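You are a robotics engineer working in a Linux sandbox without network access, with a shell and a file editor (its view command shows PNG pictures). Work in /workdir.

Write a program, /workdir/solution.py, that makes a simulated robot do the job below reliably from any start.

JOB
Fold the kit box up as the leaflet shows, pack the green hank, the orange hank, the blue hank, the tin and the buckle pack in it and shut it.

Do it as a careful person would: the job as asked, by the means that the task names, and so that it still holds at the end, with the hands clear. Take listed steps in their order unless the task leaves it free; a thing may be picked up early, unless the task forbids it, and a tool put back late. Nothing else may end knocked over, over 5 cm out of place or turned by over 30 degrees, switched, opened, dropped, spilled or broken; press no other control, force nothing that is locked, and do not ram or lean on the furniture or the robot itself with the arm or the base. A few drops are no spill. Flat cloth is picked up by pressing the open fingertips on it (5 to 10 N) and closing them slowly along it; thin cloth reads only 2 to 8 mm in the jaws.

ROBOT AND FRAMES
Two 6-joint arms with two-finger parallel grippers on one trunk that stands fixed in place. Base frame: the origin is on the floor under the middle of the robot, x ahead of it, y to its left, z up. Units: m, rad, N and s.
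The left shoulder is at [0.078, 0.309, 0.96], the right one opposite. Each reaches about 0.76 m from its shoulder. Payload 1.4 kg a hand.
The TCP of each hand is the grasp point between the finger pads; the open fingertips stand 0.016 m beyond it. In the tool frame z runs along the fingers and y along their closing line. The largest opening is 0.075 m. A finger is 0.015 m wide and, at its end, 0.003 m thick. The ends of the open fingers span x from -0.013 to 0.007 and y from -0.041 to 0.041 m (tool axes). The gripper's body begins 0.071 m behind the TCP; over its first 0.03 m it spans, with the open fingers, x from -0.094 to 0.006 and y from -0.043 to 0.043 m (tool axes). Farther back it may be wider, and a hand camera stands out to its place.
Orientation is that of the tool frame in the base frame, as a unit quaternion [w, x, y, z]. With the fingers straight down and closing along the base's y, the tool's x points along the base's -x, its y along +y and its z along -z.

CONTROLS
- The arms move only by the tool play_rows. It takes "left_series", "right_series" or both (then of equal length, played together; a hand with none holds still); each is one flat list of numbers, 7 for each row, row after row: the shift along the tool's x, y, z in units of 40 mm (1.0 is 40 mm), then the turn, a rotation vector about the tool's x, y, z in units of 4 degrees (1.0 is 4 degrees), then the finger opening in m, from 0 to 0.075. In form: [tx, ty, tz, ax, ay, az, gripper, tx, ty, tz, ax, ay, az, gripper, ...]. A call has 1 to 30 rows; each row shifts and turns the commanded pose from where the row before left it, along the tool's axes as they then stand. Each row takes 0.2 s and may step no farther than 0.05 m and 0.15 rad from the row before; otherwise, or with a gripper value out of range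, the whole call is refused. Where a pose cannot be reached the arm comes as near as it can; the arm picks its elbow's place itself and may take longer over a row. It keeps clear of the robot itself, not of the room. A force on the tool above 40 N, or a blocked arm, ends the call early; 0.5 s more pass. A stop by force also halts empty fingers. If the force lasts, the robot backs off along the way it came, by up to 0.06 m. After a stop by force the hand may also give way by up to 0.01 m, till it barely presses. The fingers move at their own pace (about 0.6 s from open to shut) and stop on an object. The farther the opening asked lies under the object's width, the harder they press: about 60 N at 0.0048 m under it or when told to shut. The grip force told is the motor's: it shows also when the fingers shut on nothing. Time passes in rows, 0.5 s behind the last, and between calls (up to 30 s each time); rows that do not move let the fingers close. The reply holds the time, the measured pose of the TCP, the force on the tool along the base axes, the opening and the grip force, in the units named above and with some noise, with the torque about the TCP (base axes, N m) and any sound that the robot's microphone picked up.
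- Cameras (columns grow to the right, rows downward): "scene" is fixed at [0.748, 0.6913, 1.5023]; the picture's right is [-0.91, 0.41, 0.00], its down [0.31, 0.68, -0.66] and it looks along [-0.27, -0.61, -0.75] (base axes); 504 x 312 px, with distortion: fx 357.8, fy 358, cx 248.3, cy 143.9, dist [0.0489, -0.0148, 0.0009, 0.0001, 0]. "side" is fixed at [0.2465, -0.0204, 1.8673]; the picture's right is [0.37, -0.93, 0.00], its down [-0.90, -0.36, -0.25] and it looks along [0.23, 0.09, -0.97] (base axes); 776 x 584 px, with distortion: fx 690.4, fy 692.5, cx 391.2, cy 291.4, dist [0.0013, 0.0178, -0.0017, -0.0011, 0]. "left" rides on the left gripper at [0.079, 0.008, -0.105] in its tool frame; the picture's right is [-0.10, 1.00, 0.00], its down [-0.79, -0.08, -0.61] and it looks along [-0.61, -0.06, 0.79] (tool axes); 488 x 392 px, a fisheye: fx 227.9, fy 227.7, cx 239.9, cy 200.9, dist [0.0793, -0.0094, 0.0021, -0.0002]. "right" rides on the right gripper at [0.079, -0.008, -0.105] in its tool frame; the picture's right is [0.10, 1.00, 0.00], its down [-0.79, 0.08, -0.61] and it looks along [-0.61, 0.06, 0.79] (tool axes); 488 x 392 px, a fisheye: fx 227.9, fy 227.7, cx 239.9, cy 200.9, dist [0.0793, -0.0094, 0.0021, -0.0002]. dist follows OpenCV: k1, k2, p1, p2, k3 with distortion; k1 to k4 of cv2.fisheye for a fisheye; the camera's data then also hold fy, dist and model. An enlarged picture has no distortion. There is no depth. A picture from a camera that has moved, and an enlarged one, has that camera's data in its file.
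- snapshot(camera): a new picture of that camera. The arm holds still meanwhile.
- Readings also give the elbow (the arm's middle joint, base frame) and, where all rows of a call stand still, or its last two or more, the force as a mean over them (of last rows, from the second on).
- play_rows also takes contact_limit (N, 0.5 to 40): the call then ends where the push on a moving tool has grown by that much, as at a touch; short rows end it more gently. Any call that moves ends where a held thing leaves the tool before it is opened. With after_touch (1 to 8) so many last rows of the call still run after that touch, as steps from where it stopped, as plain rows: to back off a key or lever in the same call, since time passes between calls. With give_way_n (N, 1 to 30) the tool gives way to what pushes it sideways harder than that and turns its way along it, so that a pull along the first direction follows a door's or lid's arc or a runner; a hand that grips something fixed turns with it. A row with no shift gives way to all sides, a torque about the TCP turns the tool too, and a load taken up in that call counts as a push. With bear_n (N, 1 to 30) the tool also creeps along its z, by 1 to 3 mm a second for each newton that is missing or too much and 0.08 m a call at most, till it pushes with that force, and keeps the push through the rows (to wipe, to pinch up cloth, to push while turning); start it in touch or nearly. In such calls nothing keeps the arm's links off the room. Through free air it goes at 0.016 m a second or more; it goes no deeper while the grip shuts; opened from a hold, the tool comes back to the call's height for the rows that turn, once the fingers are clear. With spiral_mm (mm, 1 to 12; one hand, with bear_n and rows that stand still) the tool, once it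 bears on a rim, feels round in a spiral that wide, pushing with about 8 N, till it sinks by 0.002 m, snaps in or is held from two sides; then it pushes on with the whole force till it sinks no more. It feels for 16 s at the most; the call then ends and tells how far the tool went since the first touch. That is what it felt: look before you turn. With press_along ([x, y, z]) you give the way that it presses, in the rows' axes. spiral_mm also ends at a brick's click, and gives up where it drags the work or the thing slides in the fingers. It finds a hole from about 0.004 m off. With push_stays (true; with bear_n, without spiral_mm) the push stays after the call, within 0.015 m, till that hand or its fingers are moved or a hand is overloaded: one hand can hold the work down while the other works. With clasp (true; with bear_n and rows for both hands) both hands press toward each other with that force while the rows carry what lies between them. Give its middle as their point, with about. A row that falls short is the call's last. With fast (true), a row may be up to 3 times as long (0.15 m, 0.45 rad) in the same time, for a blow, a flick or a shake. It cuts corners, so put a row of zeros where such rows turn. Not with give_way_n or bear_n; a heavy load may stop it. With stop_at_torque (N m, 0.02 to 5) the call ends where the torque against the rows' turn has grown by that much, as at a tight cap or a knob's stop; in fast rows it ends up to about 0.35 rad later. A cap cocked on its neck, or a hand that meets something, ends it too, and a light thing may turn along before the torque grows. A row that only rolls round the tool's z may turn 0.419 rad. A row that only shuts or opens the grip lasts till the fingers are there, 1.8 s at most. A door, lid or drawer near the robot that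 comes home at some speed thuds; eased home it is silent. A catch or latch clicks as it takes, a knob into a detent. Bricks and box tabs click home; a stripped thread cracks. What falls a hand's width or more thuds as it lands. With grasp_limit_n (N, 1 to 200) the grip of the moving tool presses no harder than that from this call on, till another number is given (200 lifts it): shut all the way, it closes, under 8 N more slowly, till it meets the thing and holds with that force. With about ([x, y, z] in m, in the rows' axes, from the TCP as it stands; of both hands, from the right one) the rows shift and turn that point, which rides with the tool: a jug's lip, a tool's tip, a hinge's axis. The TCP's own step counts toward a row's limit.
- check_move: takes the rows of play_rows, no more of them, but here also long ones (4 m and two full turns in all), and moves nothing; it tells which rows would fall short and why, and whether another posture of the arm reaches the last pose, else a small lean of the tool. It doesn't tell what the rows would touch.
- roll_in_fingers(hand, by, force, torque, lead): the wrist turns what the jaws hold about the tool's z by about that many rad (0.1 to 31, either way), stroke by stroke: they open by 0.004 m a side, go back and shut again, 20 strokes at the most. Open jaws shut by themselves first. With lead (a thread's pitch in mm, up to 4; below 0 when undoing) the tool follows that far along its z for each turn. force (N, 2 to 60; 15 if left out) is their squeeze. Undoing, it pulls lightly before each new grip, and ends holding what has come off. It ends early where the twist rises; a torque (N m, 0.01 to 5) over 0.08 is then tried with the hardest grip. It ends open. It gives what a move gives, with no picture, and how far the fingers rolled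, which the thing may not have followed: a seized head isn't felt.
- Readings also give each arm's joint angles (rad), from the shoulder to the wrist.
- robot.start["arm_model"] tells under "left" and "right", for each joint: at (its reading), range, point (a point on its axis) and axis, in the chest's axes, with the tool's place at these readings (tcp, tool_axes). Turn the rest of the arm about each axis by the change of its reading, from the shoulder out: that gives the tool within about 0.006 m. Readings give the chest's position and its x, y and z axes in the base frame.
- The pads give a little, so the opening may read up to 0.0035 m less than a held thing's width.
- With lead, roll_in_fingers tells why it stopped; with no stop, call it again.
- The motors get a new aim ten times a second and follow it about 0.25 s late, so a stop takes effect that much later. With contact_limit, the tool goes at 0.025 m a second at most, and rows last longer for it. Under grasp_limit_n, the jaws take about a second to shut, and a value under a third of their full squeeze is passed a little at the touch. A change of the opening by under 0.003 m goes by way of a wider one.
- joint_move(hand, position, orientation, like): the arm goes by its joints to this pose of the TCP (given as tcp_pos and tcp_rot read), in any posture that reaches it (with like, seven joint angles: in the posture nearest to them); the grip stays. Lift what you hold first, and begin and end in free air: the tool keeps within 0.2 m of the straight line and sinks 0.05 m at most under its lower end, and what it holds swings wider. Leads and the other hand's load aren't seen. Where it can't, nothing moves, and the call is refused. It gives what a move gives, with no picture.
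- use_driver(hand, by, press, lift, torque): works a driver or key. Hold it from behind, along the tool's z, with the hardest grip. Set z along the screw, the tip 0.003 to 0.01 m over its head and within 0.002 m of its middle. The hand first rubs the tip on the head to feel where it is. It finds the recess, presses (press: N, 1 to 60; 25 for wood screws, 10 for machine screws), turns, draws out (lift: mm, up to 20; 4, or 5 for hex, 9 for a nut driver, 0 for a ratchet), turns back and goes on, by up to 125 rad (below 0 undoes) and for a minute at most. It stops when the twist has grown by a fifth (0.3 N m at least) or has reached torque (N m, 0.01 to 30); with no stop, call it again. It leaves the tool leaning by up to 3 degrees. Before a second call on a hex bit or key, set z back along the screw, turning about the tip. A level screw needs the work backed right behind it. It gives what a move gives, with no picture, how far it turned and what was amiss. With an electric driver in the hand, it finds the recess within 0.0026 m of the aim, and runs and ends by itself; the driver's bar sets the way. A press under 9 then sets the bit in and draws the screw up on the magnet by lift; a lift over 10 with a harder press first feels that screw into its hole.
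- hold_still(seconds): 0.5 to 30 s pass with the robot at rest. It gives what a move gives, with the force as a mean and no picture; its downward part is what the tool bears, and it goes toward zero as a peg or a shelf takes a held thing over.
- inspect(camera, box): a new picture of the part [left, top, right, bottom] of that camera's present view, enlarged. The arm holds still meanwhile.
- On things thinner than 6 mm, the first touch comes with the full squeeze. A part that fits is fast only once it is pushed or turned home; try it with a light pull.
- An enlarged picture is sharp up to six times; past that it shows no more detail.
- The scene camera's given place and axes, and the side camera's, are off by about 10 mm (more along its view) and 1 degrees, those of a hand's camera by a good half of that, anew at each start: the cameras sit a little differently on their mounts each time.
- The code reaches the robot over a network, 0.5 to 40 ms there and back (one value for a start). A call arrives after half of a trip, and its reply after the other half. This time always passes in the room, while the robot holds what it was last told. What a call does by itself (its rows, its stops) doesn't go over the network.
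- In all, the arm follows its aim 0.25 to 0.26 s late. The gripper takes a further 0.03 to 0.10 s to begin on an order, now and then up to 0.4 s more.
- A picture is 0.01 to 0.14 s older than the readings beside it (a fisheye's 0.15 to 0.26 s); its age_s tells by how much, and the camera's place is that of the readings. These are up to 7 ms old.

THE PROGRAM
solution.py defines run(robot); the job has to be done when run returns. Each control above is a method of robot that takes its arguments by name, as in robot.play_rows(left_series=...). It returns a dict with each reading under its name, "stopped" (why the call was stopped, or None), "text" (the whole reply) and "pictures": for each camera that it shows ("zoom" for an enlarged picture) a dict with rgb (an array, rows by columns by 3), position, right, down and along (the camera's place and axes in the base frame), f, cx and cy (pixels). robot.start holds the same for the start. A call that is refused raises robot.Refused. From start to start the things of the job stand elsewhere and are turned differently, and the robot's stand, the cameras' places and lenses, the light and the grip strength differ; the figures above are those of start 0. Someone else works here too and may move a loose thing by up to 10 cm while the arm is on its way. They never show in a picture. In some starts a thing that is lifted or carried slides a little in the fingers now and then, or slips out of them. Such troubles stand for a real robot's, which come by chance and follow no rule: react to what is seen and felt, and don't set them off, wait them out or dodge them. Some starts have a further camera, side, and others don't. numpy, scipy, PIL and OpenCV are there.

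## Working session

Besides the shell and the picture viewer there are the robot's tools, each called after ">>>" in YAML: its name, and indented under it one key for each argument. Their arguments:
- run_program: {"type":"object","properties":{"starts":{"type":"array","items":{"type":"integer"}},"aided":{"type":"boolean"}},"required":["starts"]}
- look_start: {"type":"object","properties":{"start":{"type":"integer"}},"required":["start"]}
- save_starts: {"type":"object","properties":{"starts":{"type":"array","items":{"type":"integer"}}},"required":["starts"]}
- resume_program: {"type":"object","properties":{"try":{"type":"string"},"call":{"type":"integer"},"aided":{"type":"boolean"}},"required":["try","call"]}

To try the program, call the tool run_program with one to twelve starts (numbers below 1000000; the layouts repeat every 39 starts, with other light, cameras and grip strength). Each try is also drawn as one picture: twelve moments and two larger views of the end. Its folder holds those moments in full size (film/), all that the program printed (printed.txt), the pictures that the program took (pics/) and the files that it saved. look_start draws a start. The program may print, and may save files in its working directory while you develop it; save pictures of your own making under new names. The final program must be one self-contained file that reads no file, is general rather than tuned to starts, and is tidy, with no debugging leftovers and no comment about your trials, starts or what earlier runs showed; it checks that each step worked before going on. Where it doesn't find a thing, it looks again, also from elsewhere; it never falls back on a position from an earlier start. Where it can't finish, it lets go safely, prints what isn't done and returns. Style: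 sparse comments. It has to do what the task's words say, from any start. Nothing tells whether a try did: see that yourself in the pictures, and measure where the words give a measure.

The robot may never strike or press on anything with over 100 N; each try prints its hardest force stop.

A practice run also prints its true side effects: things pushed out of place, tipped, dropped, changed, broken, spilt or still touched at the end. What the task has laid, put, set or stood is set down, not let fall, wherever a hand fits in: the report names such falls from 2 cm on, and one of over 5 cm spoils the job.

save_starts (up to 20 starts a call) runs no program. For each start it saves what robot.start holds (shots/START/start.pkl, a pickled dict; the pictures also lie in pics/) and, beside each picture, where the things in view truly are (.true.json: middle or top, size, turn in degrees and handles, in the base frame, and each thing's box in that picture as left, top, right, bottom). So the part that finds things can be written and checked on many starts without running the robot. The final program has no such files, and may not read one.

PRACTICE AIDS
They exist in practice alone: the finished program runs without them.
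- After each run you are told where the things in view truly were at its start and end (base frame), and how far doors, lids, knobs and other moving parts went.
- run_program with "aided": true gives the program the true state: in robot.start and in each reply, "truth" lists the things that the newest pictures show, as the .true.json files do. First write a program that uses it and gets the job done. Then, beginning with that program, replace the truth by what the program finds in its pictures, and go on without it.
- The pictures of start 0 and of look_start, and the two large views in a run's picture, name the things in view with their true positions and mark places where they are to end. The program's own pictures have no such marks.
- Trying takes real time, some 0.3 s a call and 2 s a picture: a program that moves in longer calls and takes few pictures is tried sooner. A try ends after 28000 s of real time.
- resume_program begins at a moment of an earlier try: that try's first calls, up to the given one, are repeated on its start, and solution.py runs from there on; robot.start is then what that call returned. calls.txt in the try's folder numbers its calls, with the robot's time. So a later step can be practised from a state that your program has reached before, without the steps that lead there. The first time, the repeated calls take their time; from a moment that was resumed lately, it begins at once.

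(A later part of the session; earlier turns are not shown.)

```bash
cd /workdir; cat src/a_geometry.py src/b_box.py
```

```text
"""Folds the kit box, packs it and shuts it."""
import itertools
from collections import namedtuple
from contextlib import contextmanager, suppress
from functools import cache, partial

import cv2
import numpy as np
from scipy.spatial.distance import cdist
from scipy.spatial.transform import Rotation

rad, deg, norm = np.radians, np.degrees, np.linalg.norm
EX, EY, EZ = np.eye(3)
HANDS = ("left", "right")
JOINTS = [0, 1, 3, 4, 5, 6]
TABLE = 0.74
TIP = 0.016
OPEN = 0.075


class Trouble(Exception):
    """A step went wrong."""


class Stopped(Trouble):
    """The robot ended a move early."""


class Lost(Trouble):
    """The pictures do not bear out the box's model."""


class Moved(Trouble):
    """Something is not where the plan had it."""


class Barred(Trouble):
    """The robot is in its own way."""


class OutOfReach(Trouble):
    """No plan is in reach while the box stands where it does."""


def mm(a):
    return np.array(a, float) / 1000


def unit(v):
    v = np.asarray(v, float)
    return v / (norm(v, axis=-1, keepdims=True) + 1e-12)


def skew(v):
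    return np.array([[0, -v[2], v[1]], [v[2], 0, -v[0]], [-v[1], v[0], 0]])


def expm(v):
    return cv2.Rodrigues(np.asarray(v, float))[0]


def logm(R):
    return Rotation.from_matrix(R).as_rotvec()


def turn(axis, degrees):
    return expm(unit(axis) * rad(degrees))


def turns(axis, angles):
    K, a = skew(axis), np.asarray(angles)[..., None, None]
    return np.eye(3) + np.sin(a) * K + (1 - np.cos(a)) * (K @ K)


def axes(z, y):
    z = unit(z)
    y = unit(y - z * np.dot(y, z))
    return np.c_[np.cross(y, z), y, z]


def wrap(a):
    return (a + np.pi) % (2 * np.pi) - np.pi


def hand_spheres(width):
    """Centre and radius of the spheres that cover a hand, in its tool frame."""
    rows = [(x, y, -90, 27) for x in (-70, -18) for y in (-29, 29)]
    rows += [(-45, 0, -125, 36), (81, 0, -108, 26), (50, 0, -115, 14), (20, 0, -120, 12)]
    for x, y, z, r in ((-38, 12, -56, 17), (-10, 11, -45, 15), (-8, 5, -20, 12), (-4, 2, -3, 9), (-3, 1.5, 10, 6)):
        rows += [(x, side * (width * 500 + y), z, r) for side in (-1, 1)]
    return mm(rows)


class Arm:
    """Kinematics of one arm as its motors read."""

    def __init__(self, model, chest):
        self.q0 = np.array(model["at"])[JOINTS]
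        self.limits = np.array(model["range"])[JOINTS]
        self.points = np.array(model["point"])[JOINTS] + chest
        self.axes = unit(np.array(model["axis"])[JOINTS])
        self.p = np.array(model["tcp"]) + chest
        u, _, v = np.linalg.svd(np.array(model["tool_axes"]).T)
        self.R = u @ v
        P, A = self.points, self.axes
        self.out = unit(np.cross(A[1], EZ))
        self.wrist = P[5] + A[5] * (A[5] @ (P[4] - P[5]))
        fore = unit(P[3] - P[2])
        bow = P[2] + 0.06 * turn(A[1], -76) @ fore
        nose = unit(P[4] - self.wrist)
        self.body = [(1, P[1] + (P[2] - P[1]) * s, 0.042) for s in (0.3, 0.55, 0.8)]
        self.body += [(2, P[2], 0.055), (2, bow, 0.055)]
        self.body += [(2, bow + (P[3] - bow) * s, 0.038) for s in (0.25, 0.45, 0.65)]
        self.body += [(2, P[3] - fore * 0.028 + np.cross(fore, A[1]) * 0.045, 0.04), (2, P[3], 0.047)]
        self.body += [(3, self.wrist + nose * 0.068, 0.035), (3, (P[3] + self.wrist) / 2 + nose * 0.05, 0.034),
                      (4, self.wrist, 0.038)]

    def fk(self, q, full=False):
        R, t, P, A = np.eye(3), np.zeros(3), [], []
        for point, axis, angle in zip(self.points, self.axes, q - self.q0):
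            P.append(R @ point + t)
            A.append(R @ axis)
            E = expm(axis * angle)
            t, R = t + R @ (point - E @ point), R @ E
        pose = R @ self.p + t, R @ self.R
        return (*pose, np.array(P), np.array(A)) if full else pose

    def jacobian(self, q):
        p, R, P, A = self.fk(q, True)
        return p, R, np.vstack([np.cross(A, p - P).T, A.T])

    def ik(self, p, R):
        """Joint angles for many poses, and how far each stays inside the joints' ranges (rad)."""
        p, R = np.reshape(p, (-1, 3)), np.reshape(R, (-1, 3, 3))
        P, A = self.points, self.axes
        wrist = p + R @ (self.R.T @ (self.wrist - self.p)) - P[0]
        swing = wrap(np.arctan2(wrist[:, 1], wrist[:, 0]) - np.arctan2(self.out[1], self.out[0]))
        back = turns(EZ, -swing)
        M = back @ R @ self.R.T

        def flat(v):
            return v @ self.out + 1j * v[..., 2]

        z = M @ A[5]
        side = A[1] @ np.cross(A[4], A[5])
        d5 = (np.arcsin(np.clip(z @ A[1], -1, 1)) - np.arcsin(A[1] @ A[5])) * np.sign(side)
        E5 = turns(A[4], d5)
        pitch = -np.angle(flat(z) / flat(E5 @ A[5]))
        rest = (turns(A[1], pitch) @ E5).transpose(0, 2, 1) @ M @ A[4]
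        d6 = np.arctan2(np.cross(A[4], rest) @ A[5], rest @ A[4])
        goal = flat(np.einsum("nij,nj->ni", back, wrist) + P[0] - P[1]) - flat(self.wrist - P[3]) * np.exp(-1j * pitch)
        upper, fore = flat(P[2] - P[1]), flat(P[3] - P[2])
        cos = (abs(goal) ** 2 - abs(upper) ** 2 - abs(fore) ** 2) / (2 * abs(upper) * abs(fore))
        d3 = np.arccos(cos.clip(-1, 1)) + np.angle(fore / upper)
        d2 = -np.angle(goal / (upper + fore * np.exp(-1j * d3)))
        middle = self.limits.mean(1)
        q = middle + wrap(self.q0 + np.c_[swing * A[0][2], d2, d3, pitch - d2 - d3, d5, d6] - middle)
        room = np.minimum(q - self.limits[:, 0], self.limits[:, 1] - q).min(1)
        return q, np.minimum(room, np.where(cos < 1, np.arccos(cos.clip(-1, 1)), 1 - cos) - 0.3)

    def refine(self, p, R, q):
        for _ in range(20):
            a, B, J = self.jacobian(q)
            miss = np.r_[p - a, 0.2 * logm(R @ B.T)]
            if norm(miss) < 5e-5:
                break
            J[3:] *= 0.2
            q = q + J.T @ np.linalg.solve(J @ J.T + 1e-4 * np.eye(6), miss)
        return q

    def spheres(self, Q, width=OPEN, laden=False):
        """Centres (pose, sphere, 3) and radii of the spheres that cover the arm and its hand."""
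        Q = np.reshape(Q, (-1, 6)) - self.q0
        R, t, links = np.eye(3), np.zeros(3), []
        for point, axis, angles in zip(self.points, self.axes, Q.T):
            E = turns(axis, angles)
            t, R = t + (R @ (point - E @ point)[..., None])[..., 0], R @ E
            links.append((R, t))
        hand = np.vstack([hand_spheres(width), mm([(x, 0, 4, 14) for x in (-33, 0, 33)])[:3 * laden]])
        parts = self.body + [(5, self.p + self.R @ s[:3], s[3]) for s in hand]
        return np.stack([links[k][0] @ c + links[k][1] for k, c, _ in parts], 1), np.array([r for *_, r in parts])


def project(camera, points):
    view = np.array([camera["right"], camera["down"], camera["along"]])
    x, y, z = np.moveaxis((np.asarray(points, float) - camera["position"]) @ view.T, -1, 0)
    k = camera.get("dist")
    if camera.get("model") == "fisheye":
        r = np.hypot(x, y) + 1e-12
        a = np.arctan2(r, z)
        scale = a * np.polyval([k[3], k[2], k[1], k[0], 1], a * a) / r
        u, v = x * scale, y * scale
    else:
        u, v = x / np.maximum(z, 1e-3), y / np.maximum(z, 1e-3)
        if k is not None:
            r2 = np.minimum(u * u + v * v, 2)
            g = np.polyval([k[4], k[1], k[0], 1], r2)
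            u, v = (u * g + 2 * k[2] * u * v + k[3] * (r2 + 2 * u * u),
                    v * g + k[2] * (r2 + 2 * v * v) + 2 * k[3] * u * v)
    return np.stack([camera["f"] * u + camera["cx"], camera.get("fy", camera["f"]) * v + camera["cy"]], -1)


# The blank, in its own frame: the origin under the middle of the base, y toward the lid.
CARD = 0.003
Panel = namedtuple("Panel", "parent pivot axis outline")


def cut_panels():
    def panel(parent, pivot, axis, outline):
        return Panel(parent, np.r_[mm(pivot), CARD / 2], np.r_[axis, 0.0], mm(outline))

    def mirrored(half):
        return half + [(-x, y) for x, y in half[::-1]]

    tabs = [(39, -193), (41, -196), (71, -196), (73, -193), (96, -193), (98.6, -141.4)]
    panels = {
        "base": panel(None, (0, 0), (0, 0), mirrored([(101.5, -81.5), (101.5, 81.5)])),
        "front wall": panel("base", (0, -81.5), (-1, 0), mirrored([(103, -135.5), (103, -81.5)])),
        "wall top": panel("front wall", (0, -134.5), (-1, 0), mirrored([(98.6, -141.4), (98.8, -134.5)])),
        "inner wall": panel("wall top", (0, -141.4), (-1, 0), mirrored(tabs)),
        "back wall": panel("base", (0, 81.5), (1, 0), mirrored([(101.5, 81.5), (101.5, 135.5)])),
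        "lid": panel("back wall", (0, 134.5), (1, 0), mirrored([(98, 134.5), (98, 289)])),
        "flap": panel("lid", (0, 287.6), (1, 0), mirrored([(92.6, 287.6), (80.6, 333)]))}
    side = np.array([(101.5, -79), (154.5, -79), (154.5, 79), (101.5, 79)])
    ear = np.array([(105, 78.3), (153, 78.3), (153, 118.5), (143, 138.2), (105, 138.2)])
    wing = np.array([(97, 141.3), (106, 143), (115.2, 149), (124.5, 159.5), (133.3, 173.5), (142, 190.8),
                     (142, 263.9), (97, 281)])
    for s, word in ((-1, "left"), (1, "right")):
        panels[f"{word} side"] = panel("base", (s * 101.5, 0), (0, -s), side * [s, 1])
        panels[f"{word} front ear"] = panel(f"{word} side", (0, -78.3), (-1, 0), ear * [s, -1])
        panels[f"{word} back ear"] = panel(f"{word} side", (0, 78.3), (1, 0), ear * [s, 1])
        panels[f"{word} wing"] = panel("lid", (s * 97, 0), (0, -s), wing * [s, 1])
    return panels


def rim(outline, step=0.006):
    """Points along an outline, each with its outward direction."""
    ends = np.roll(outline, -1, 0)
    sense = np.sign(np.sum(outline[:, 0] * ends[:, 1] - outline[:, 1] * ends[:, 0]))
    rows = []
    for a, b in zip(outline, ends):
        length, d = norm(b - a), unit(b - a)
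        if length > 0.008:
            n = max(1, int(length / step))
            along = 0.002 + (np.arange(n) + 0.5) / n * (length - 0.004)
            rows += [(*(a + d * s), sense * d[1], -sense * d[0]) for s in along]
    return np.array(rows)


def ring(outline, step=0.03):
    sides = zip(outline, np.roll(outline, -1, 0))
    points = np.vstack([np.linspace(a, b, int(norm(b - a) / step) + 1, endpoint=False) for a, b in sides])
    return np.c_[points, np.full(len(points), CARD / 2)]


PANELS = cut_panels()
CREASES = list(PANELS)[1:]
RIMS = {name: rim(p.outline) for name, p in PANELS.items()}
RINGS = {name: ring(p.outline) for name, p in PANELS.items()}
HULLS = {name: cv2.convexHull(p.outline.astype(np.float32))[:, 0].astype(float) for name, p in PANELS.items()}


def fold(angles, R=np.eye(3), t=np.zeros(3)):
    """Each panel's turn and shift for these crease angles (degrees), with the base at R, t."""
    places = {"base": (R, t)}
    for name in CREASES:
        panel = PANELS[name]
        R, t = places[panel.parent]
        E = turn(panel.axis, angles.get(name, 0))
        places[name] = R @ E, t + R @ (panel.pivot - E @ panel.pivot)
    return places


def riders(crease):
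    """The panels that turn with a crease."""
    return [crease] + [name for child in CREASES if PANELS[child].parent == crease for name in riders(child)]


def inside(hull, points):
    d = np.roll(hull, -1, 0) - hull
    return (d[:, 0] * (points[:, None, 1] - hull[:, 1]) >= d[:, 1] * (points[:, None, 0] - hull[:, 0])).all(1)


def cast(places, eye, points):
    """The nearest panel on each ray from the eye through a point, and its distance as a share of the point's."""
    share, who = np.full(len(points), np.inf), np.full(len(points), -1)
    for i, (name, (R, t)) in enumerate(places.items()):
        e, rays = R.T @ (eye - t), (points - eye) @ R
        for z in (0, CARD):
            s = (z - e[2]) / (rays[:, 2] + 1e-12)
            hit = (s > 0) & (s < share) & inside(HULLS[name], e[:2] + s[:, None] * rays[:, :2])
            share[hit], who[hit] = s[hit], i
    return who, share


def slabs(places):
    """The panels as blocks: axes, middle and half sizes."""
    blocks = []
    for name, (R, t) in places.items():
        low, high = np.r_[PANELS[name].outline.min(0), 0], np.r_[PANELS[name].outline.max(0), CARD]
        blocks.append((R, R @ (low + high) / 2 + t, (high - low) / 2))
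    return blocks


def gaps(blocks, centres, radii):
    """For each pose, the least gap between its spheres and the blocks."""
    gap = np.full(len(centres), 1.0)
    for R, middle, half in blocks:
        d = abs((centres - middle) @ R) - half
        gap = np.minimum(gap, (norm(np.maximum(d, 0), axis=-1) + np.minimum(d.max(-1), 0) - radii).min(-1))
    return gap
```

```bash
cd /workdir; cat src/c_world.py src/d_rig.py
```

```text
ARM_ERRORS = 22
BOX = 2 * ARM_ERRORS
APEXES = np.array([[0.0057, -0.0395, TIP], [0.0057, 0.0395, TIP]])


def placed(view, position, A):
    return {**view, "position": position, "right": A[:, 0], "down": A[:, 1], "along": A[:, 2]}


def sample(image, pixels):
    pixels = pixels.astype(np.float32)
    return cv2.remap(image, pixels[..., 0], pixels[..., 1], cv2.INTER_LINEAR)


def balanced(view):
    """The picture in units of the table's white."""
    image = view["rgb"].astype(np.float32)
    light = image.sum(2) + 1
    pale = (np.ptp(image, axis=2) < 0.073 * light) & (light > np.percentile(light, 70))
    return image / (np.median(image[pale], 0) if pale.sum() > 50 else np.float32(200))


def card_map(image):
    """1 where a balanced picture shows card, -1 where it shows the table, and 0 elsewhere."""
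    r, g, b = np.moveaxis(cv2.GaussianBlur(image, (0, 0), 0.8), 2, 0)
    light = (r + g + b) / 3 + 1e-3
    warm, hue = (r - b) / light, (g - b) / (r - b + 1e-6)
    card = (warm > 0.28) & (warm < 0.95) & (hue > 0.3) & (hue < 0.72) & (light > 0.1)
    return card.astype(np.float32) - ((abs(warm) < 0.16) & (light > 0.42))


def uncovered(camera, centres, radii):
    """The pixels that none of these spheres hides."""
    mask = np.ones(camera["rgb"].shape[:2], np.uint8)
    circle = np.exp(2j * np.pi * np.arange(12) / 12)
    for centre, radius in zip(centres, radii):
        ray = unit(centre - camera["position"])
        if ray @ camera["along"] > 0.1:
            side = unit(np.cross(ray, camera["down"]))
            ring = centre + radius * (np.outer(circle.real, side) + np.outer(circle.imag, np.cross(ray, side)))
            cv2.fillPoly(mask, [project(camera, ring).clip(-9999, 9999).astype(np.int32)], 0)
    return mask


def shadow(camera, places):
    """The pixels that the card covers, at half size."""
    mask = np.zeros((np.array(camera["rgb"].shape[:2]) + 1) // 2, np.uint8)
    rings = [RINGS[name] @ R.T + t for name, (R, t) in places.items()]
    pixels = (project(camera, np.vstack(rings)) * 8).clip(-99999, 99999).astype(np.int32)
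    for ring in np.split(pixels, np.cumsum([len(ring) for ring in rings[:-1]])):
        cv2.fillPoly(mask, [ring], 1, shift=4)
    return mask


def open_edges(camera, places, names, clear=()):
    """Both ends, in the picture, of each piece of these panels' edges that no card hides."""
    rims = [(np.c_[RIMS[name][:, :2], np.full(len(RIMS[name]), CARD / 2)] @ places[name][0].T + places[name][1],
             RIMS[name][:, 2:] @ places[name][0][:, :2].T, RIMS[name][:, :1:-1] * [-1, 1] @ places[name][0][:, :2].T)
            for name in names]
    X, out, along = map(np.concatenate, zip(*rims))
    eye, solid = camera["position"], {name: place for name, place in places.items() if name not in clear}
    keep = (cast(solid, eye, X + out * 0.001)[1] > 0.96) & (unit(X - eye) @ camera["along"] > 0.3)
    return project(camera, (X - along * 0.003)[keep]), project(camera, (X + along * 0.003)[keep])


def find_fingertips(view):
    """Where the open fingers end in their own camera's picture, or None."""
    expected = project(placed(view, view["mount"], view["axes"]), APEXES)
    light, found = view["rgb"].astype(np.float32).max(2), []
    for x, y in expected.astype(int):
        patch = cv2.resize(light[y - 30:y + 45, x - 30:x + 31], None, fx=4, fy=4, interpolation=cv2.INTER_CUBIC)
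        level = (np.percentile(patch[-60:], 20) + np.percentile(patch[:120], 30)) / 2
        labels = cv2.connectedComponents((patch < level).astype(np.uint8))[1]
        low = labels[-8:][labels[-8:] > 0]
        if not len(low):
            return None
        rows, columns = np.nonzero(labels == np.bincount(low).argmax())
        top = rows.min()
        if top < 8 or np.ptp(columns[rows < top + 16]) > 48:
            return None
        found.append([(columns[rows < top + 8].mean() + 0.5) / 4 + x - 30.5, top / 4 + y - 30.5])
    split = np.diff(found - expected, axis=0)[0]
    return np.array(found) if abs(split[0]) < 18 and abs(split[1]) < 4.5 else None


class World:
    """A Kalman filter over both arms' errors, the box's place and its crease angles.

    An arm's errors are its joints' offsets and sag, its foot's shift and tilt, and its camera's shift and tilt.
    """

    def __init__(self, arms):
        self.arms = arms
        arm = [0.01, 0.012, 0.012, 0.04, 0.04, 0.04, *rad([0.08, 0.1, 0.4, 0.7]), *[0.0015] * 3, 0.008, 0.014, 0.004,
               0.004, 0.004, 0.006, *[0.011] * 3]
        self.P = np.diag(np.square(arm * 2 + [0.01, 0.01, 0.03] + [1e-3] * len(CREASES)))
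        self.x = np.zeros(len(self.P))

    def errors(self, hand):
        return self.x[HANDS.index(hand) * ARM_ERRORS:][:ARM_ERRORS]

    def weight_moments(self, hand, q):
        p, R, P, A = self.arms[hand].fk(q, True)
        centres = np.array([(P[1] + P[2]) / 2, (P[2] + P[3]) / 2, P[4], P[5], p + R @ [-0.04, 0, -0.09]])
        weights = np.array([13.7, 9.8, 4.4, 3.9, 6.9])
        levers = np.array([weights[j - 1:] @ (centres[j - 1:] - P[j]) for j in (1, 2, 3, 4)])
        return A[1:5, 1] * levers[:, 0] - A[1:5, 0] * levers[:, 1]

    def tool(self, hand, q, slopes=False):
        """The tool's true pose at these joint readings, and how it moves with the arm's errors."""
        arm, e, moments = self.arms[hand], self.errors(hand), self.weight_moments(hand, q)
        p, R, J = arm.jacobian(q + e[:6] + np.r_[0, e[6:10] * moments, 0])
        E, foot = expm(e[13:16]), arm.points[0]
        p, R = foot + E @ (p - foot) + e[10:13], E @ R
        if not slopes:
            return p, R
        stand = np.eye(6)
        stand[:3, 3:] = -skew(p - foot)
        return p, R, np.hstack([J, J[:, 1:5] * moments, stand])

    def readings(self, hand, p, R, q):
        """The joint readings, near q, at which the tool truly has this pose."""
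        limits = self.arms[hand].limits
        for _ in range(30):
            a, B, J = self.tool(hand, q, True)
            miss = np.r_[p - a, 0.2 * logm(R @ B.T)]
            if norm(miss) < 1e-4:
                break
            J = J[:, :6] * np.repeat([1, 0.2], 3)[:, None]
            step = J.T @ np.linalg.solve(J @ J.T + 1e-4 * np.eye(6), miss)
            q = np.clip(q + step * min(1, 0.5 / abs(step).max()), limits[:, 0] + 0.02, limits[:, 1] - 0.02)
        if norm(miss) > 0.008:
            raise Trouble(f"the {hand} hand cannot reach its aim")
        return q

    def camera(self, view):
        """A hand picture's camera at its true place, and how that place moves with the state."""
        e, k = self.errors(view["hand"]), HANDS.index(view["hand"]) * ARM_ERRORS
        p, R, J = self.tool(view["hand"], view["q"], True)
        position = p + R @ (view["mount"] + e[16:19])
        J[:3] -= skew(position - p) @ J[3:]
        H = np.zeros((6, len(self.x)))
        H[:, k:k + 16], H[:3, k + 16:k + 19], H[3:, k + 19:k + 22] = J, R, R
        return placed(view, position, R @ expm(e[19:22]) @ view["axes"]), H

    def place(self):
        return self.x[BOX:BOX + 3].copy()

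    def put(self, place, shift, degrees):
        k = slice(BOX, BOX + 3)
        self.x[k], self.P[k], self.P[:, k] = place, 0, 0
        self.loosen(shift, degrees)

    def frame(self, box=None):
        box = self.x[BOX:] if box is None else box
        return expm(EZ * box[2]), np.array([box[0], box[1], TABLE])

    def angles(self, box=None):
        return dict(zip(CREASES, deg((self.x[BOX:] if box is None else box)[3:])))

    def places(self, box=None):
        return fold(self.angles(box), *self.frame(box))

    def loosen(self, shift, degrees):
        k = np.arange(BOX, BOX + 3)
        self.P[k, k] += np.square([shift, shift, rad(degrees)])

    def expect(self, crease, degrees, spread):
        i = BOX + 3 + CREASES.index(crease)
        self.P[i], self.P[:, i] = 0, 0
        self.x[i], self.P[i, i] = rad(degrees), rad(spread) ** 2

    def unsettle(self, crease, degrees):
        i = BOX + 3 + CREASES.index(crease)
        self.P[i, i] += rad(degrees) ** 2

    def see_fingertips(self, view):
        found = find_fingertips(view)
        if found is None:
            return

        def expected(e):
            return project(placed(view, view["mount"] + e[:3], expm(e[3:]) @ view["axes"]), APEXES).ravel()

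        k, before = HANDS.index(view["hand"]) * ARM_ERRORS + 16, self.x.copy()
        for _ in range(3):
            e, H = self.x[k:k + 6], np.zeros((4, len(self.x)))
            H[:, k:k + 6] = np.array([(expected(e + d) - expected(e)) / 1e-5 for d in np.eye(6) * 1e-5]).T
            gain = self.P @ H.T @ np.linalg.inv(H @ self.P @ H.T + np.eye(4) * 0.16)
            self.x = before + gain @ (found.ravel() - expected(e) + H @ (self.x - before))
        self.P -= gain @ H @ self.P

    def silhouette(self, camera, box):
        """Points on the card's edges that stand against the table: place, direction, outward normal and panel."""
        places, eye, rows = self.places(box), camera["position"], []
        for i, (name, (R, t)) in enumerate(places.items()):
            at, out, e = RIMS[name][:, :2], RIMS[name][:, 2:], R.T @ (eye - t)
            z = np.where((((e[:2] - at) * out).sum(1) > 0) == (e[2] > CARD / 2), 0, CARD)
            rows.append((np.c_[at, z] @ R.T + t, np.c_[-out[:, 1], out[:, 0], 0 * z] @ R.T,
                         np.c_[out, z / CARD - 0.5] @ R.T, np.full(len(z), i)))
        X, D, out, who = map(np.concatenate, zip(*rows))
        N = unit(np.cross(D, X - eye))
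        N *= np.sign((N * out).sum(1))[:, None]
        pixels, size = project(camera, X), np.array(camera["rgb"].shape[1::-1])
        keep = ((pixels > 4) & (pixels < size - 5)).all(1) & (unit(X - eye) @ camera["along"] > 0.2)
        for beside in (0.003, 0.022):
            keep[keep] = cast(places, eye, (X + N * norm(X - eye, axis=1)[:, None] * beside)[keep])[0] < 0
        return X[keep], D[keep], N[keep], who[keep]

    def motion(self, X, who, box):
        """How points on the panels move with the box's place and creases."""
        places, M = self.places(box), np.zeros((len(X), 3, len(box)))
        M[:, 0, 0] = M[:, 1, 1] = 1
        M[:, :, 2] = np.cross(EZ, X - places["base"][1])
        for i, name in enumerate(PANELS):
            own = who == i
            while name != "base" and own.any():
                panel = PANELS[name]
                R, t = places[panel.parent]
                M[own, :, 3 + CREASES.index(name)] = np.cross(R @ panel.axis, X[own] - R @ panel.pivot - t)
                name = panel.parent
        return M

    def linearised(self, camera, box):
        """The silhouette's pixels, their outward normals, and their shifts with the camera's and the box's state."""
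        X, D, N, who = self.silhouette(camera, box)
        pixels = project(camera, X)
        G = np.stack([(project(camera, X + e) - pixels) / 1e-4 for e in np.eye(3) * 1e-4], 2)
        normal = unit(np.einsum("nij,nj->ni", G, D))[:, ::-1] * [1, -1]
        normal *= np.sign(np.einsum("ni,nij,nj->n", normal, G, N))[:, None]
        g = np.einsum("ni,nij->nj", normal, G)
        J = np.c_[-g, -np.cross(X - camera["position"], g), np.einsum("nj,njk->nk", g, self.motion(X, who, box))]
        return pixels, normal, J

    def varied(self, camera, d):
        A = expm(d[3:6]) @ np.c_[camera["right"], camera["down"], camera["along"]]
        return placed(camera, camera["position"] + d[:3], A), self.x[BOX:] + d[6:]

    def search(self, first, S, labels):
        """The change of the camera's and the box's state that lays the card's shape best over the labels."""
        spread = np.sqrt(S.diagonal())
        firmer = np.r_[np.ones(9), np.minimum(1, rad(8) / spread[9:])]
        prior = np.linalg.inv(S * np.outer(firmer, firmer))

        def score(d):
            camera, box = self.varied(first, d)
            return cv2.sumElems(labels * shadow(camera, self.places(box)))[0] - 25 * np.sqrt(1 + d @ prior @ d)

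        d = np.zeros(len(S))
        J = self.linearised(*self.varied(first, d))[2][:, :9]
        if len(J) < 10:
            return d
        root = np.linalg.cholesky(S[:9, :9])
        _, sizes, V = np.linalg.svd(J @ root / np.sqrt(len(J)), full_matrices=False)
        ways = [(size, np.r_[root @ v / size, d[9:]]) for size, v in zip(sizes, V)]
        creases = [(spread[i], np.eye(len(d))[i]) for i in range(9, len(d)) if spread[i] > rad(2)]
        best = score(d)
        for step in (16, 8, 4, 2):
            for _ in range(6):
                before = best
                moves = [[way * step * k for k in (-2, -1, 1, 2)] for size, way in ways if size > step / 8]
                moves += [[way * rad(step / 2) * k for k in range(-6, 7) if 0 < rad(step / 2) * abs(k) < 5 * size]
                          for size, way in creases]
                for line in moves:
                    best, d = max([(best, d)] + [(score(d + move), d + move) for move in line], key=lambda e: e[0])
                if best < before + 5:
                    break
        return d

    def overlap(self, view):
        """The share of the believed card that a picture shows as table, and of the card shown that is believed."""
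        camera = self.camera(view)[0]
        labels = (card_map(balanced(view)) * uncovered(camera, *view["arm"]))[::2, ::2]
        within = labels[shadow(camera, self.places()) > 0]
        return (within < 0).sum() / max(500, (within != 0).sum()), (within > 0).sum() / max(500, (labels > 0).sum())

    def gauge(self, view, crease, angles):
        """The crease's angle at which its panel's edges, also those before other card, show best; and by how much."""
        image, camera = balanced(view), self.camera(view)[0]
        light = cv2.GaussianBlur(np.log(image.mean(2) + 0.06), (0, 0), 0.7)
        clear = uncovered(camera, *view["arm"]) & past_fingers(camera, image)
        labels, moving = (card_map(image) * clear)[::2, ::2], riders(crease)
        free = clear.astype(np.float32)
        for a, b in zip(*open_edges(camera, self.places(), set(PANELS) - set(moving), moving)):
            cv2.line(free, *np.round([a, b]).astype(int).tolist(), 0.3, 3)
        free *= clear

        def score(angle):
            places = fold({**self.angles(), crease: angle}, *self.frame())
            a, b = open_edges(camera, places, moving)
            area = cv2.sumElems(labels * shadow(camera, places))[0] / 5
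            if not len(a):
                return area
            across = unit(b - a)[:, ::-1] * [1, -1]
            lines = np.linspace(a, b, 5, axis=1)[:, :, None] + np.arange(-3, 4)[:, None] * across[:, None, None]
            profile = sample(light, lines.reshape(len(a), -1, 2)).reshape(len(a), 5, -1).mean(1)
            step = abs(profile[:, 2:] - profile[:, :-2]).max(1)
            weight = norm(b - a, axis=1) * sample(free, (a + b)[None] / 2)[0]
            return area + weight @ (np.minimum(step / 0.14, 1) - 0.5)

        scores = np.convolve(np.pad([score(angle) for angle in angles], 1, "edge"), [0.25, 0.5, 0.25], "valid")
< truncated lines 304-384 >
... at any of their poses."""
    (a, r), (b, s) = ours, theirs
    return (cdist(a.reshape(-1, 3), b.reshape(-1, 3)) - np.tile(r, len(a))[:, None] - np.tile(s, len(b))).min()


class Rig:
    """Moves the arms along joint paths, leading the soft joints by their friction and by the force wanted."""

    def __init__(self, robot):
        self.robot = robot
        chest = np.array(robot.start["chest position"])
        self.arms = {h: Arm(robot.start["arm_model"][h], chest) for h in HANDS}
        self.world = World(self.arms)
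        self.q, self.furniture, self.loose, self.astray, self.laden = {}, [], {}, set(), set()
        self.clicked = False
        self.note(robot.start)
        self.aim = dict(self.q)
        self.lead, self.bend, self.push = ({h: np.zeros(6) for h in HANDS} for _ in range(3))
        self.width = {h: min(OPEN, robot.start[h + "_width"]) for h in HANDS}

    def note(self, reply):
        self.reply = reply
        self.clicked |= any(line.startswith("heard") and "click" in line for line in reply.get("text", "").split("\n"))
        for h in HANDS:
            R = Rotation.from_quat(np.roll(reply[h + "_tcp_rot"], -1)).as_matrix()
            self.q[h] = self.arms[h].refine(reply[h + "_tcp_pos"], R, np.array(reply[h + "_joint angles"])[JOINTS])

    def pose(self, hand):
        return self.world.tool(hand, self.q[hand])

    def tip(self, hand):
        p, R = self.pose(hand)
        return p + R[:, 2] * TIP

    def opening(self, hand):
        return self.reply[hand + "_width"]

    def view(self, hand):
        picture = self.robot.snapshot(camera=hand)["pictures"][hand]
        p, R = self.arms[hand].fk(self.q[hand])
        far = other(hand)
        centres, radii = self.arms[far].spheres(self.q[far] + self.world.errors(far)[:6], self.opening(far))
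        return {**picture, "hand": hand, "q": self.q[hand], "mount": R.T @ (picture["position"] - p),
                "arm": (centres[0], radii + 0.006), "opening": self.opening(hand),
                "axes": R.T @ np.c_[picture["right"], picture["down"], picture["along"]]}

    def sent(self, hand):
        return self.aim[hand] + self.lead[hand] + self.bend[hand]

    def bending(self, hand, q, push):
        return self.arms[hand].jacobian(q)[2].T @ push / STIFFNESS if push.any() else np.zeros(6)

    def series(self, hand, Q, widths):
        poses = [self.arms[hand].fk(q) for q in Q]
        return np.array([[*(R.T @ (b - a) / 0.04), *(logm(R.T @ B) / rad(4)), np.clip(w, 0, OPEN)]
                         for (a, R), (b, B), w in zip(poses, poses[1:], widths)]).round(5)

    def send(self, sent, widths, **options):
        """Plays the steps between these joint aims, split where they are too long for a row."""
        scale = 3 if options.get("fast") else 1
        while len(next(iter(widths.values()))):
            rows = {h: self.series(h, sent[h][:31], widths[h]) for h in sent}
            long = np.flatnonzero(np.any([(norm(r[:, :3], axis=1) > 1.24 * scale) |
                                          (norm(r[:, 3:6], axis=1) > 2.13 * scale) for r in rows.values()], 0))
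            if len(long):
                sent = {h: np.insert(Q, long + 1, (Q[long] + Q[long + 1]) / 2, 0) for h, Q in sent.items()}
                widths = {h: np.insert(w, long, w[long]) for h, w in widths.items()}
                continue
            try:
                self.note(self.robot.play_rows(**{h + "_series": r.ravel().tolist() for h, r in rows.items()}, **options))
            except self.robot.Refused as refusal:
                self.halt(rows, refusal)
            if self.reply["stopped"]:
                self.halt(HANDS, self.reply["stopped"])
            if "short" in self.reply["text"]:
                self.halt(rows, "an arm fell short of its aim")
            sent, widths = {h: Q[30:] for h, Q in sent.items()}, {h: w[30:] for h, w in widths.items()}

    def halt(self, hands, why):
        log("WHY", [l for l in self.reply["text"].split("\n") if not l.startswith(("left", "right", "chest", "t:")) or "short" in l])
        for h in hands:
            self.aim[h] = self.q[h]
            self.lead[h], self.bend[h], self.push[h] = np.zeros((3, 6))
            self.astray.add(h)
        raise Stopped(why)

    def miss(self, hand):
        """How far the tool stands from its aim."""
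        return norm(self.arms[hand].fk(self.aim[hand])[0] - self.arms[hand].fk(self.q[hand])[0])

    def realign(self, hand):
        """After a stop the arm's command is unknown; a joint move in free air sets it anew."""
        p, R = self.arms[hand].fk(self.sent(hand))
        try:
            self.note(self.robot.joint_move(hand=hand, position=p.tolist(), like=np.insert(self.q[hand], 2, 0).tolist(),
                                            orientation=np.roll(Rotation.from_matrix(R).as_quat(), 1).tolist()))
            self.astray.discard(hand)
        except self.robot.Refused as refusal:
            log("realign", refusal)

    def play(self, paths, **options):
        """Plays each hand's rows of joint angles, opening and push."""
        count = max(map(len, paths.values()))
        sent, widths = {}, {}
        for h, path in paths.items():
            path = path + path[-1:] * (count - len(path))
            sent[h], widths[h] = [self.sent(h)], np.array([row[1] for row in path], float)
            for q, self.width[h], self.push[h] in path:
                self.lead[h] = np.clip(self.lead[h] + 3 * (q - self.aim[h]), -FRICTION_LAG, FRICTION_LAG)
                self.aim[h], self.bend[h] = q, self.bending(h, q, self.push[h])
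                sent[h].append(self.sent(h))
        self.send({h: np.array(Q) for h, Q in sent.items()}, widths, **options)

    def line(self, hand, keys, speed=0.12, spin=0.5):
        """Rows along straight pieces through the keys."""
        q, width, push, rows = self.aim[hand], self.width[hand], self.push[hand], []
        p, R = self.world.tool(hand, q)
        for key in keys:
            twist, before, after = logm(key.R @ R.T), width, width if key.width is None else key.width
            seconds = max(norm(key.p - p) / speed, norm(twist) / spin, norm(key.push - push) / 25)
            n = max(1, round(seconds / 0.2 + 0.3))
            for s in np.arange(1, n + 1) / n:
                q = self.world.readings(hand, p + (key.p - p) * s, expm(twist * s) @ R, q)
                wanted = before + (after - before) * s
                if s == 1 or min(abs(wanted - width), abs(wanted - after)) > 0.0032:
                    width = wanted
                rows.append((q, width, push + (key.push - push) * s))
            p, R, push = key.p, key.R, key.push
        return rows

    def steps(self, hand, keys):
        """One row for each key."""
        q, rows = self.aim[hand], []
        for key in keys:
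            q = self.world.readings(hand, key.p, key.R, q)
            rows.append((q, key.width, key.push))
        return rows

    def move(self, hand, keys, speed=0.12, spin=0.5, rest=0, **options):
        rows = self.line(hand, keys, speed, spin)
        self.play({hand: rows + rows[-1:] * rest}, **options)

    def settle(self, hand, tolerance=0.0015):
        """Trims the lead until the arm, in free air, stands at its aim."""
        for _ in range(2):
            if self.miss(hand) < tolerance:
                return
            before, miss, lead = self.sent(hand), self.aim[hand] - self.q[hand], self.lead[hand]
            trimmed = np.where(miss * lead > 0, lead + 0.8 * miss, np.sign(miss) * FRICTION_LAG * 0.8)
            self.lead[hand] = np.where(abs(miss) < 0.0012, lead, trimmed).clip(-2 * FRICTION_LAG, 2 * FRICTION_LAG)
            self.send({hand: np.array([before, self.sent(hand)])}, {hand: np.array([self.width[hand]])})

    def obstacles(self):
        return [TABLE_TOP, *self.furniture, *self.loose.values()]

    def clearance(self, hand, Q, width, blocks):
        centres, radii = self.arms[hand].spheres(Q + self.world.errors(hand)[:6], width, hand in self.laden)
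        return np.minimum(gaps(blocks, centres, radii), gaps(TRUNK, centres[:, FOREARM:], radii[FOREARM:]) + 0.015)

    def apart(self, left, right, widths=(OPEN, OPEN)):
        """The gap between the arms at each pair of joint angles."""
        (a, r), (b, s) = self.arms["left"].spheres(left, widths[0]), self.arms["right"].spheres(right, widths[1])
        return (norm(a[:, :, None] - b[:, None], axis=3) - r[:, None] - s).min((1, 2))

    def solve(self, hand, key):
        q = self.arms[hand].ik(key.p, key.R)[0][0] - self.world.errors(hand)[:6]
        return self.world.readings(hand, key.p, key.R, q)

    def parked(self, hand):
        side = 1 if hand == "left" else -1
        return Key(np.array([0.33, side * 0.32, TABLE + 0.23]), turn(EY, -15) @ DOWN)

    def lifted(self, hand, q):
        """The postures in reach that hold the hand higher."""
        p, R = self.arms[hand].fk(q)
        shifts = [EZ * z - R[:, 2] * z / 2 for z in (0.03, 0.06, 0.1)] + [EZ * 0.02 - R[:, 2] * 0.1]
        Q, room = self.arms[hand].ik(p + shifts, [R] * 4)
        return list(Q[room > 0.02])

    def route(self, hand, goal, width, alone):
        """The shortest clear way to these joint angles, as a chain of postures."""
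        start, blocks, far = self.aim[hand], self.obstacles() + slabs(self.world.places()), other(hand)

        def lifted(q):
            return [[]] + [[above] for above in self.lifted(hand, q)]

        def cost(chain):
            return sum(abs(b - a).max() + 0.1 for a, b in zip(chain, chain[1:]))

        def clearance(Q):
            gap, poses = self.clearance(hand, Q, width, blocks), {hand: Q, far: self.aim[far]}
            return np.minimum(gap, self.apart(poses["left"], poses["right"], (width, width))) if alone else gap

        park = self.solve(hand, self.parked(hand))
        middles = [[], [(start + goal) / 4 + park / 2], [np.r_[park[:5], (start[5] + goal[5]) / 2]], [park]]
        chains = [[start, *a, *m, *b, goal] for a in lifted(start) for m in middles for b in lifted(goal)]
        ends = clearance(np.array([start, goal]))
        best = -1, None
        for chain in sorted(chains, key=cost):
            Q = np.vstack([between(a, b) for a, b in zip(chain, chain[1:])])
            away = abs(Q[:, None] - [start, goal]).max(2)
            slack = (clearance(Q) - np.minimum(0.035, (ends - 0.003 + 0.05 * away).min(1))).min()
            if slack >= 0:
                return chain
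            best = max(best, (slack, chain), key=lambda pair: pair[0])
        if best[0] < -0.02:
            raise Trouble(f"no clear way for the {hand} hand")
        return best[1]

    def pace(self, hand, chain, speed):
        rows = []
        for a, b in zip(chain, chain[1:]):
            steps = self.series(hand, np.linspace(a, b, 9), np.zeros(8))
            n = max(norm(steps[:, :3], axis=1).max(), norm(steps[:, 3:6], axis=1).max() / 2) * 8 / speed
            rows += list(np.linspace(a, b, int(n) + 2)[1:])
        return rows

    def in_reach(self, timed):
        """Whether the robot, which keeps clear of itself, would follow these joint paths."""
        rows = {}
        for h, Q in timed.items():
            picks = np.linspace(0, len(Q) - 1, min(len(Q), 30)).round().astype(int)
            rows[h + "_series"] = self.series(h, np.vstack([self.sent(h), Q[picks]]), [self.width[h]] * 30).ravel().tolist()
        try:
            return "short" not in self.robot.check_move(**rows)["text"]
        except self.robot.Refused:
            return True

    def travel(self, goals, speed, checked=True):
        """Takes the hands to these keys, together or one behind the other; tells whether there was a way."""
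        widths = {h: self.width[h] if h not in goals or goals[h].width is None else goals[h].width for h in HANDS}
        ways = {h: [self.aim[h]] for h in HANDS}
        for h, key in goals.items():
            chain = self.route(h, self.solve(h, key), max(widths[h], self.width[h]), len(goals) == 1)
            ways[h] = self.pace(h, chain, speed)
        for wait, first in [(0, "left"), *itertools.product((3, 6, 12, 30) * (len(goals) - 1), HANDS)]:
            late = other(first)
            timed = {first: ways[first], late: [self.aim[late]] * min(wait, len(ways[first])) + ways[late]}
            count = max(map(len, timed.values()))
            timed = {h: np.array(Q + Q[-1:] * (count + 2 - len(Q))) for h, Q in timed.items()}
            gap = self.apart(*(timed[h] + self.bend[h] for h in HANDS), [widths[h] for h in HANDS])
            clear = len(goals) == 1 or gap.min() > min(0.02, gap[0] - 0.004, gap[-1] - 0.004)
            if clear and (not checked or self.in_reach({h: timed[h] for h in goals})):
                paths = {h: [(q, widths[h], np.zeros(6)) for q in timed[h]] for h in goals}
                self.play(paths, fast=speed > 1, **({} if self.laden else {"grasp_limit_n": 200}))
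                for h in goals:
                    if self.miss(h) > 0.014:
                        self.realign(h)
                return True
        return False

    def go(self, goals, speed=1.6):
        """Takes the hands through free air to these keys, if need be by way of their parking places."""
        for h in sorted(self.astray & set(goals)):
            self.realign(h)
        if self.travel(goals, speed):
            return
        log("detour", list(goals))
        waiting = list(goals)
        for checked in (True, True, False):
            waiting = [h for h in waiting if not self.travel({h: self.parked(h)}, speed, checked)]
        if not self.travel(goals, speed):
            raise Barred("the robot is in its own way")

    def rate(self, hand, keys, blocks, beside=None):
        """The true and the sent joint angles for these keys, and their margin to limits and obstacles (1 is ample)."""
        arm, e = self.arms[hand], self.world.errors(hand)
        true, room = arm.ik([k.p - e[10:13] for k in keys], [k.R for k in keys])
        if room.min() < -0.05:
            return None, room.min() - 1
        bend = np.array([self.bending(hand, q, k.push) for q, k in zip(true, keys)])
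        sent = true - e[:6] + bend
        room = min(room.min() + 0.05, (sent - arm.limits[:, 0]).min(), (arm.limits[:, 1] - sent).min())
        width = max(k.width or 0 for k in keys)
        centres, radii = arm.spheres(true, width)
        gap = min(gaps(blocks, centres[:, :-FINGERS - 2], radii[:-FINGERS - 2]).min(),
                  gaps(self.furniture, centres, radii).min())
        Q = np.stack([true, sent])
        centres, radii = arm.spheres(Q, width)
        gap = min(gap, gaps(TRUNK, centres[:, FOREARM:], radii[FOREARM:]).min() - 0.007)
        for mine, theirs in zip(Q, () if beside is None else beside):
            order = 1 if hand == "left" else -1
            gap = min(gap, self.apart(*(mine, theirs)[::order], (min(width, 0.05), 0)[::order]).min() - 0.012)
        return Q, min((room - 0.04) / 0.2, gap / 0.02, 1)
```

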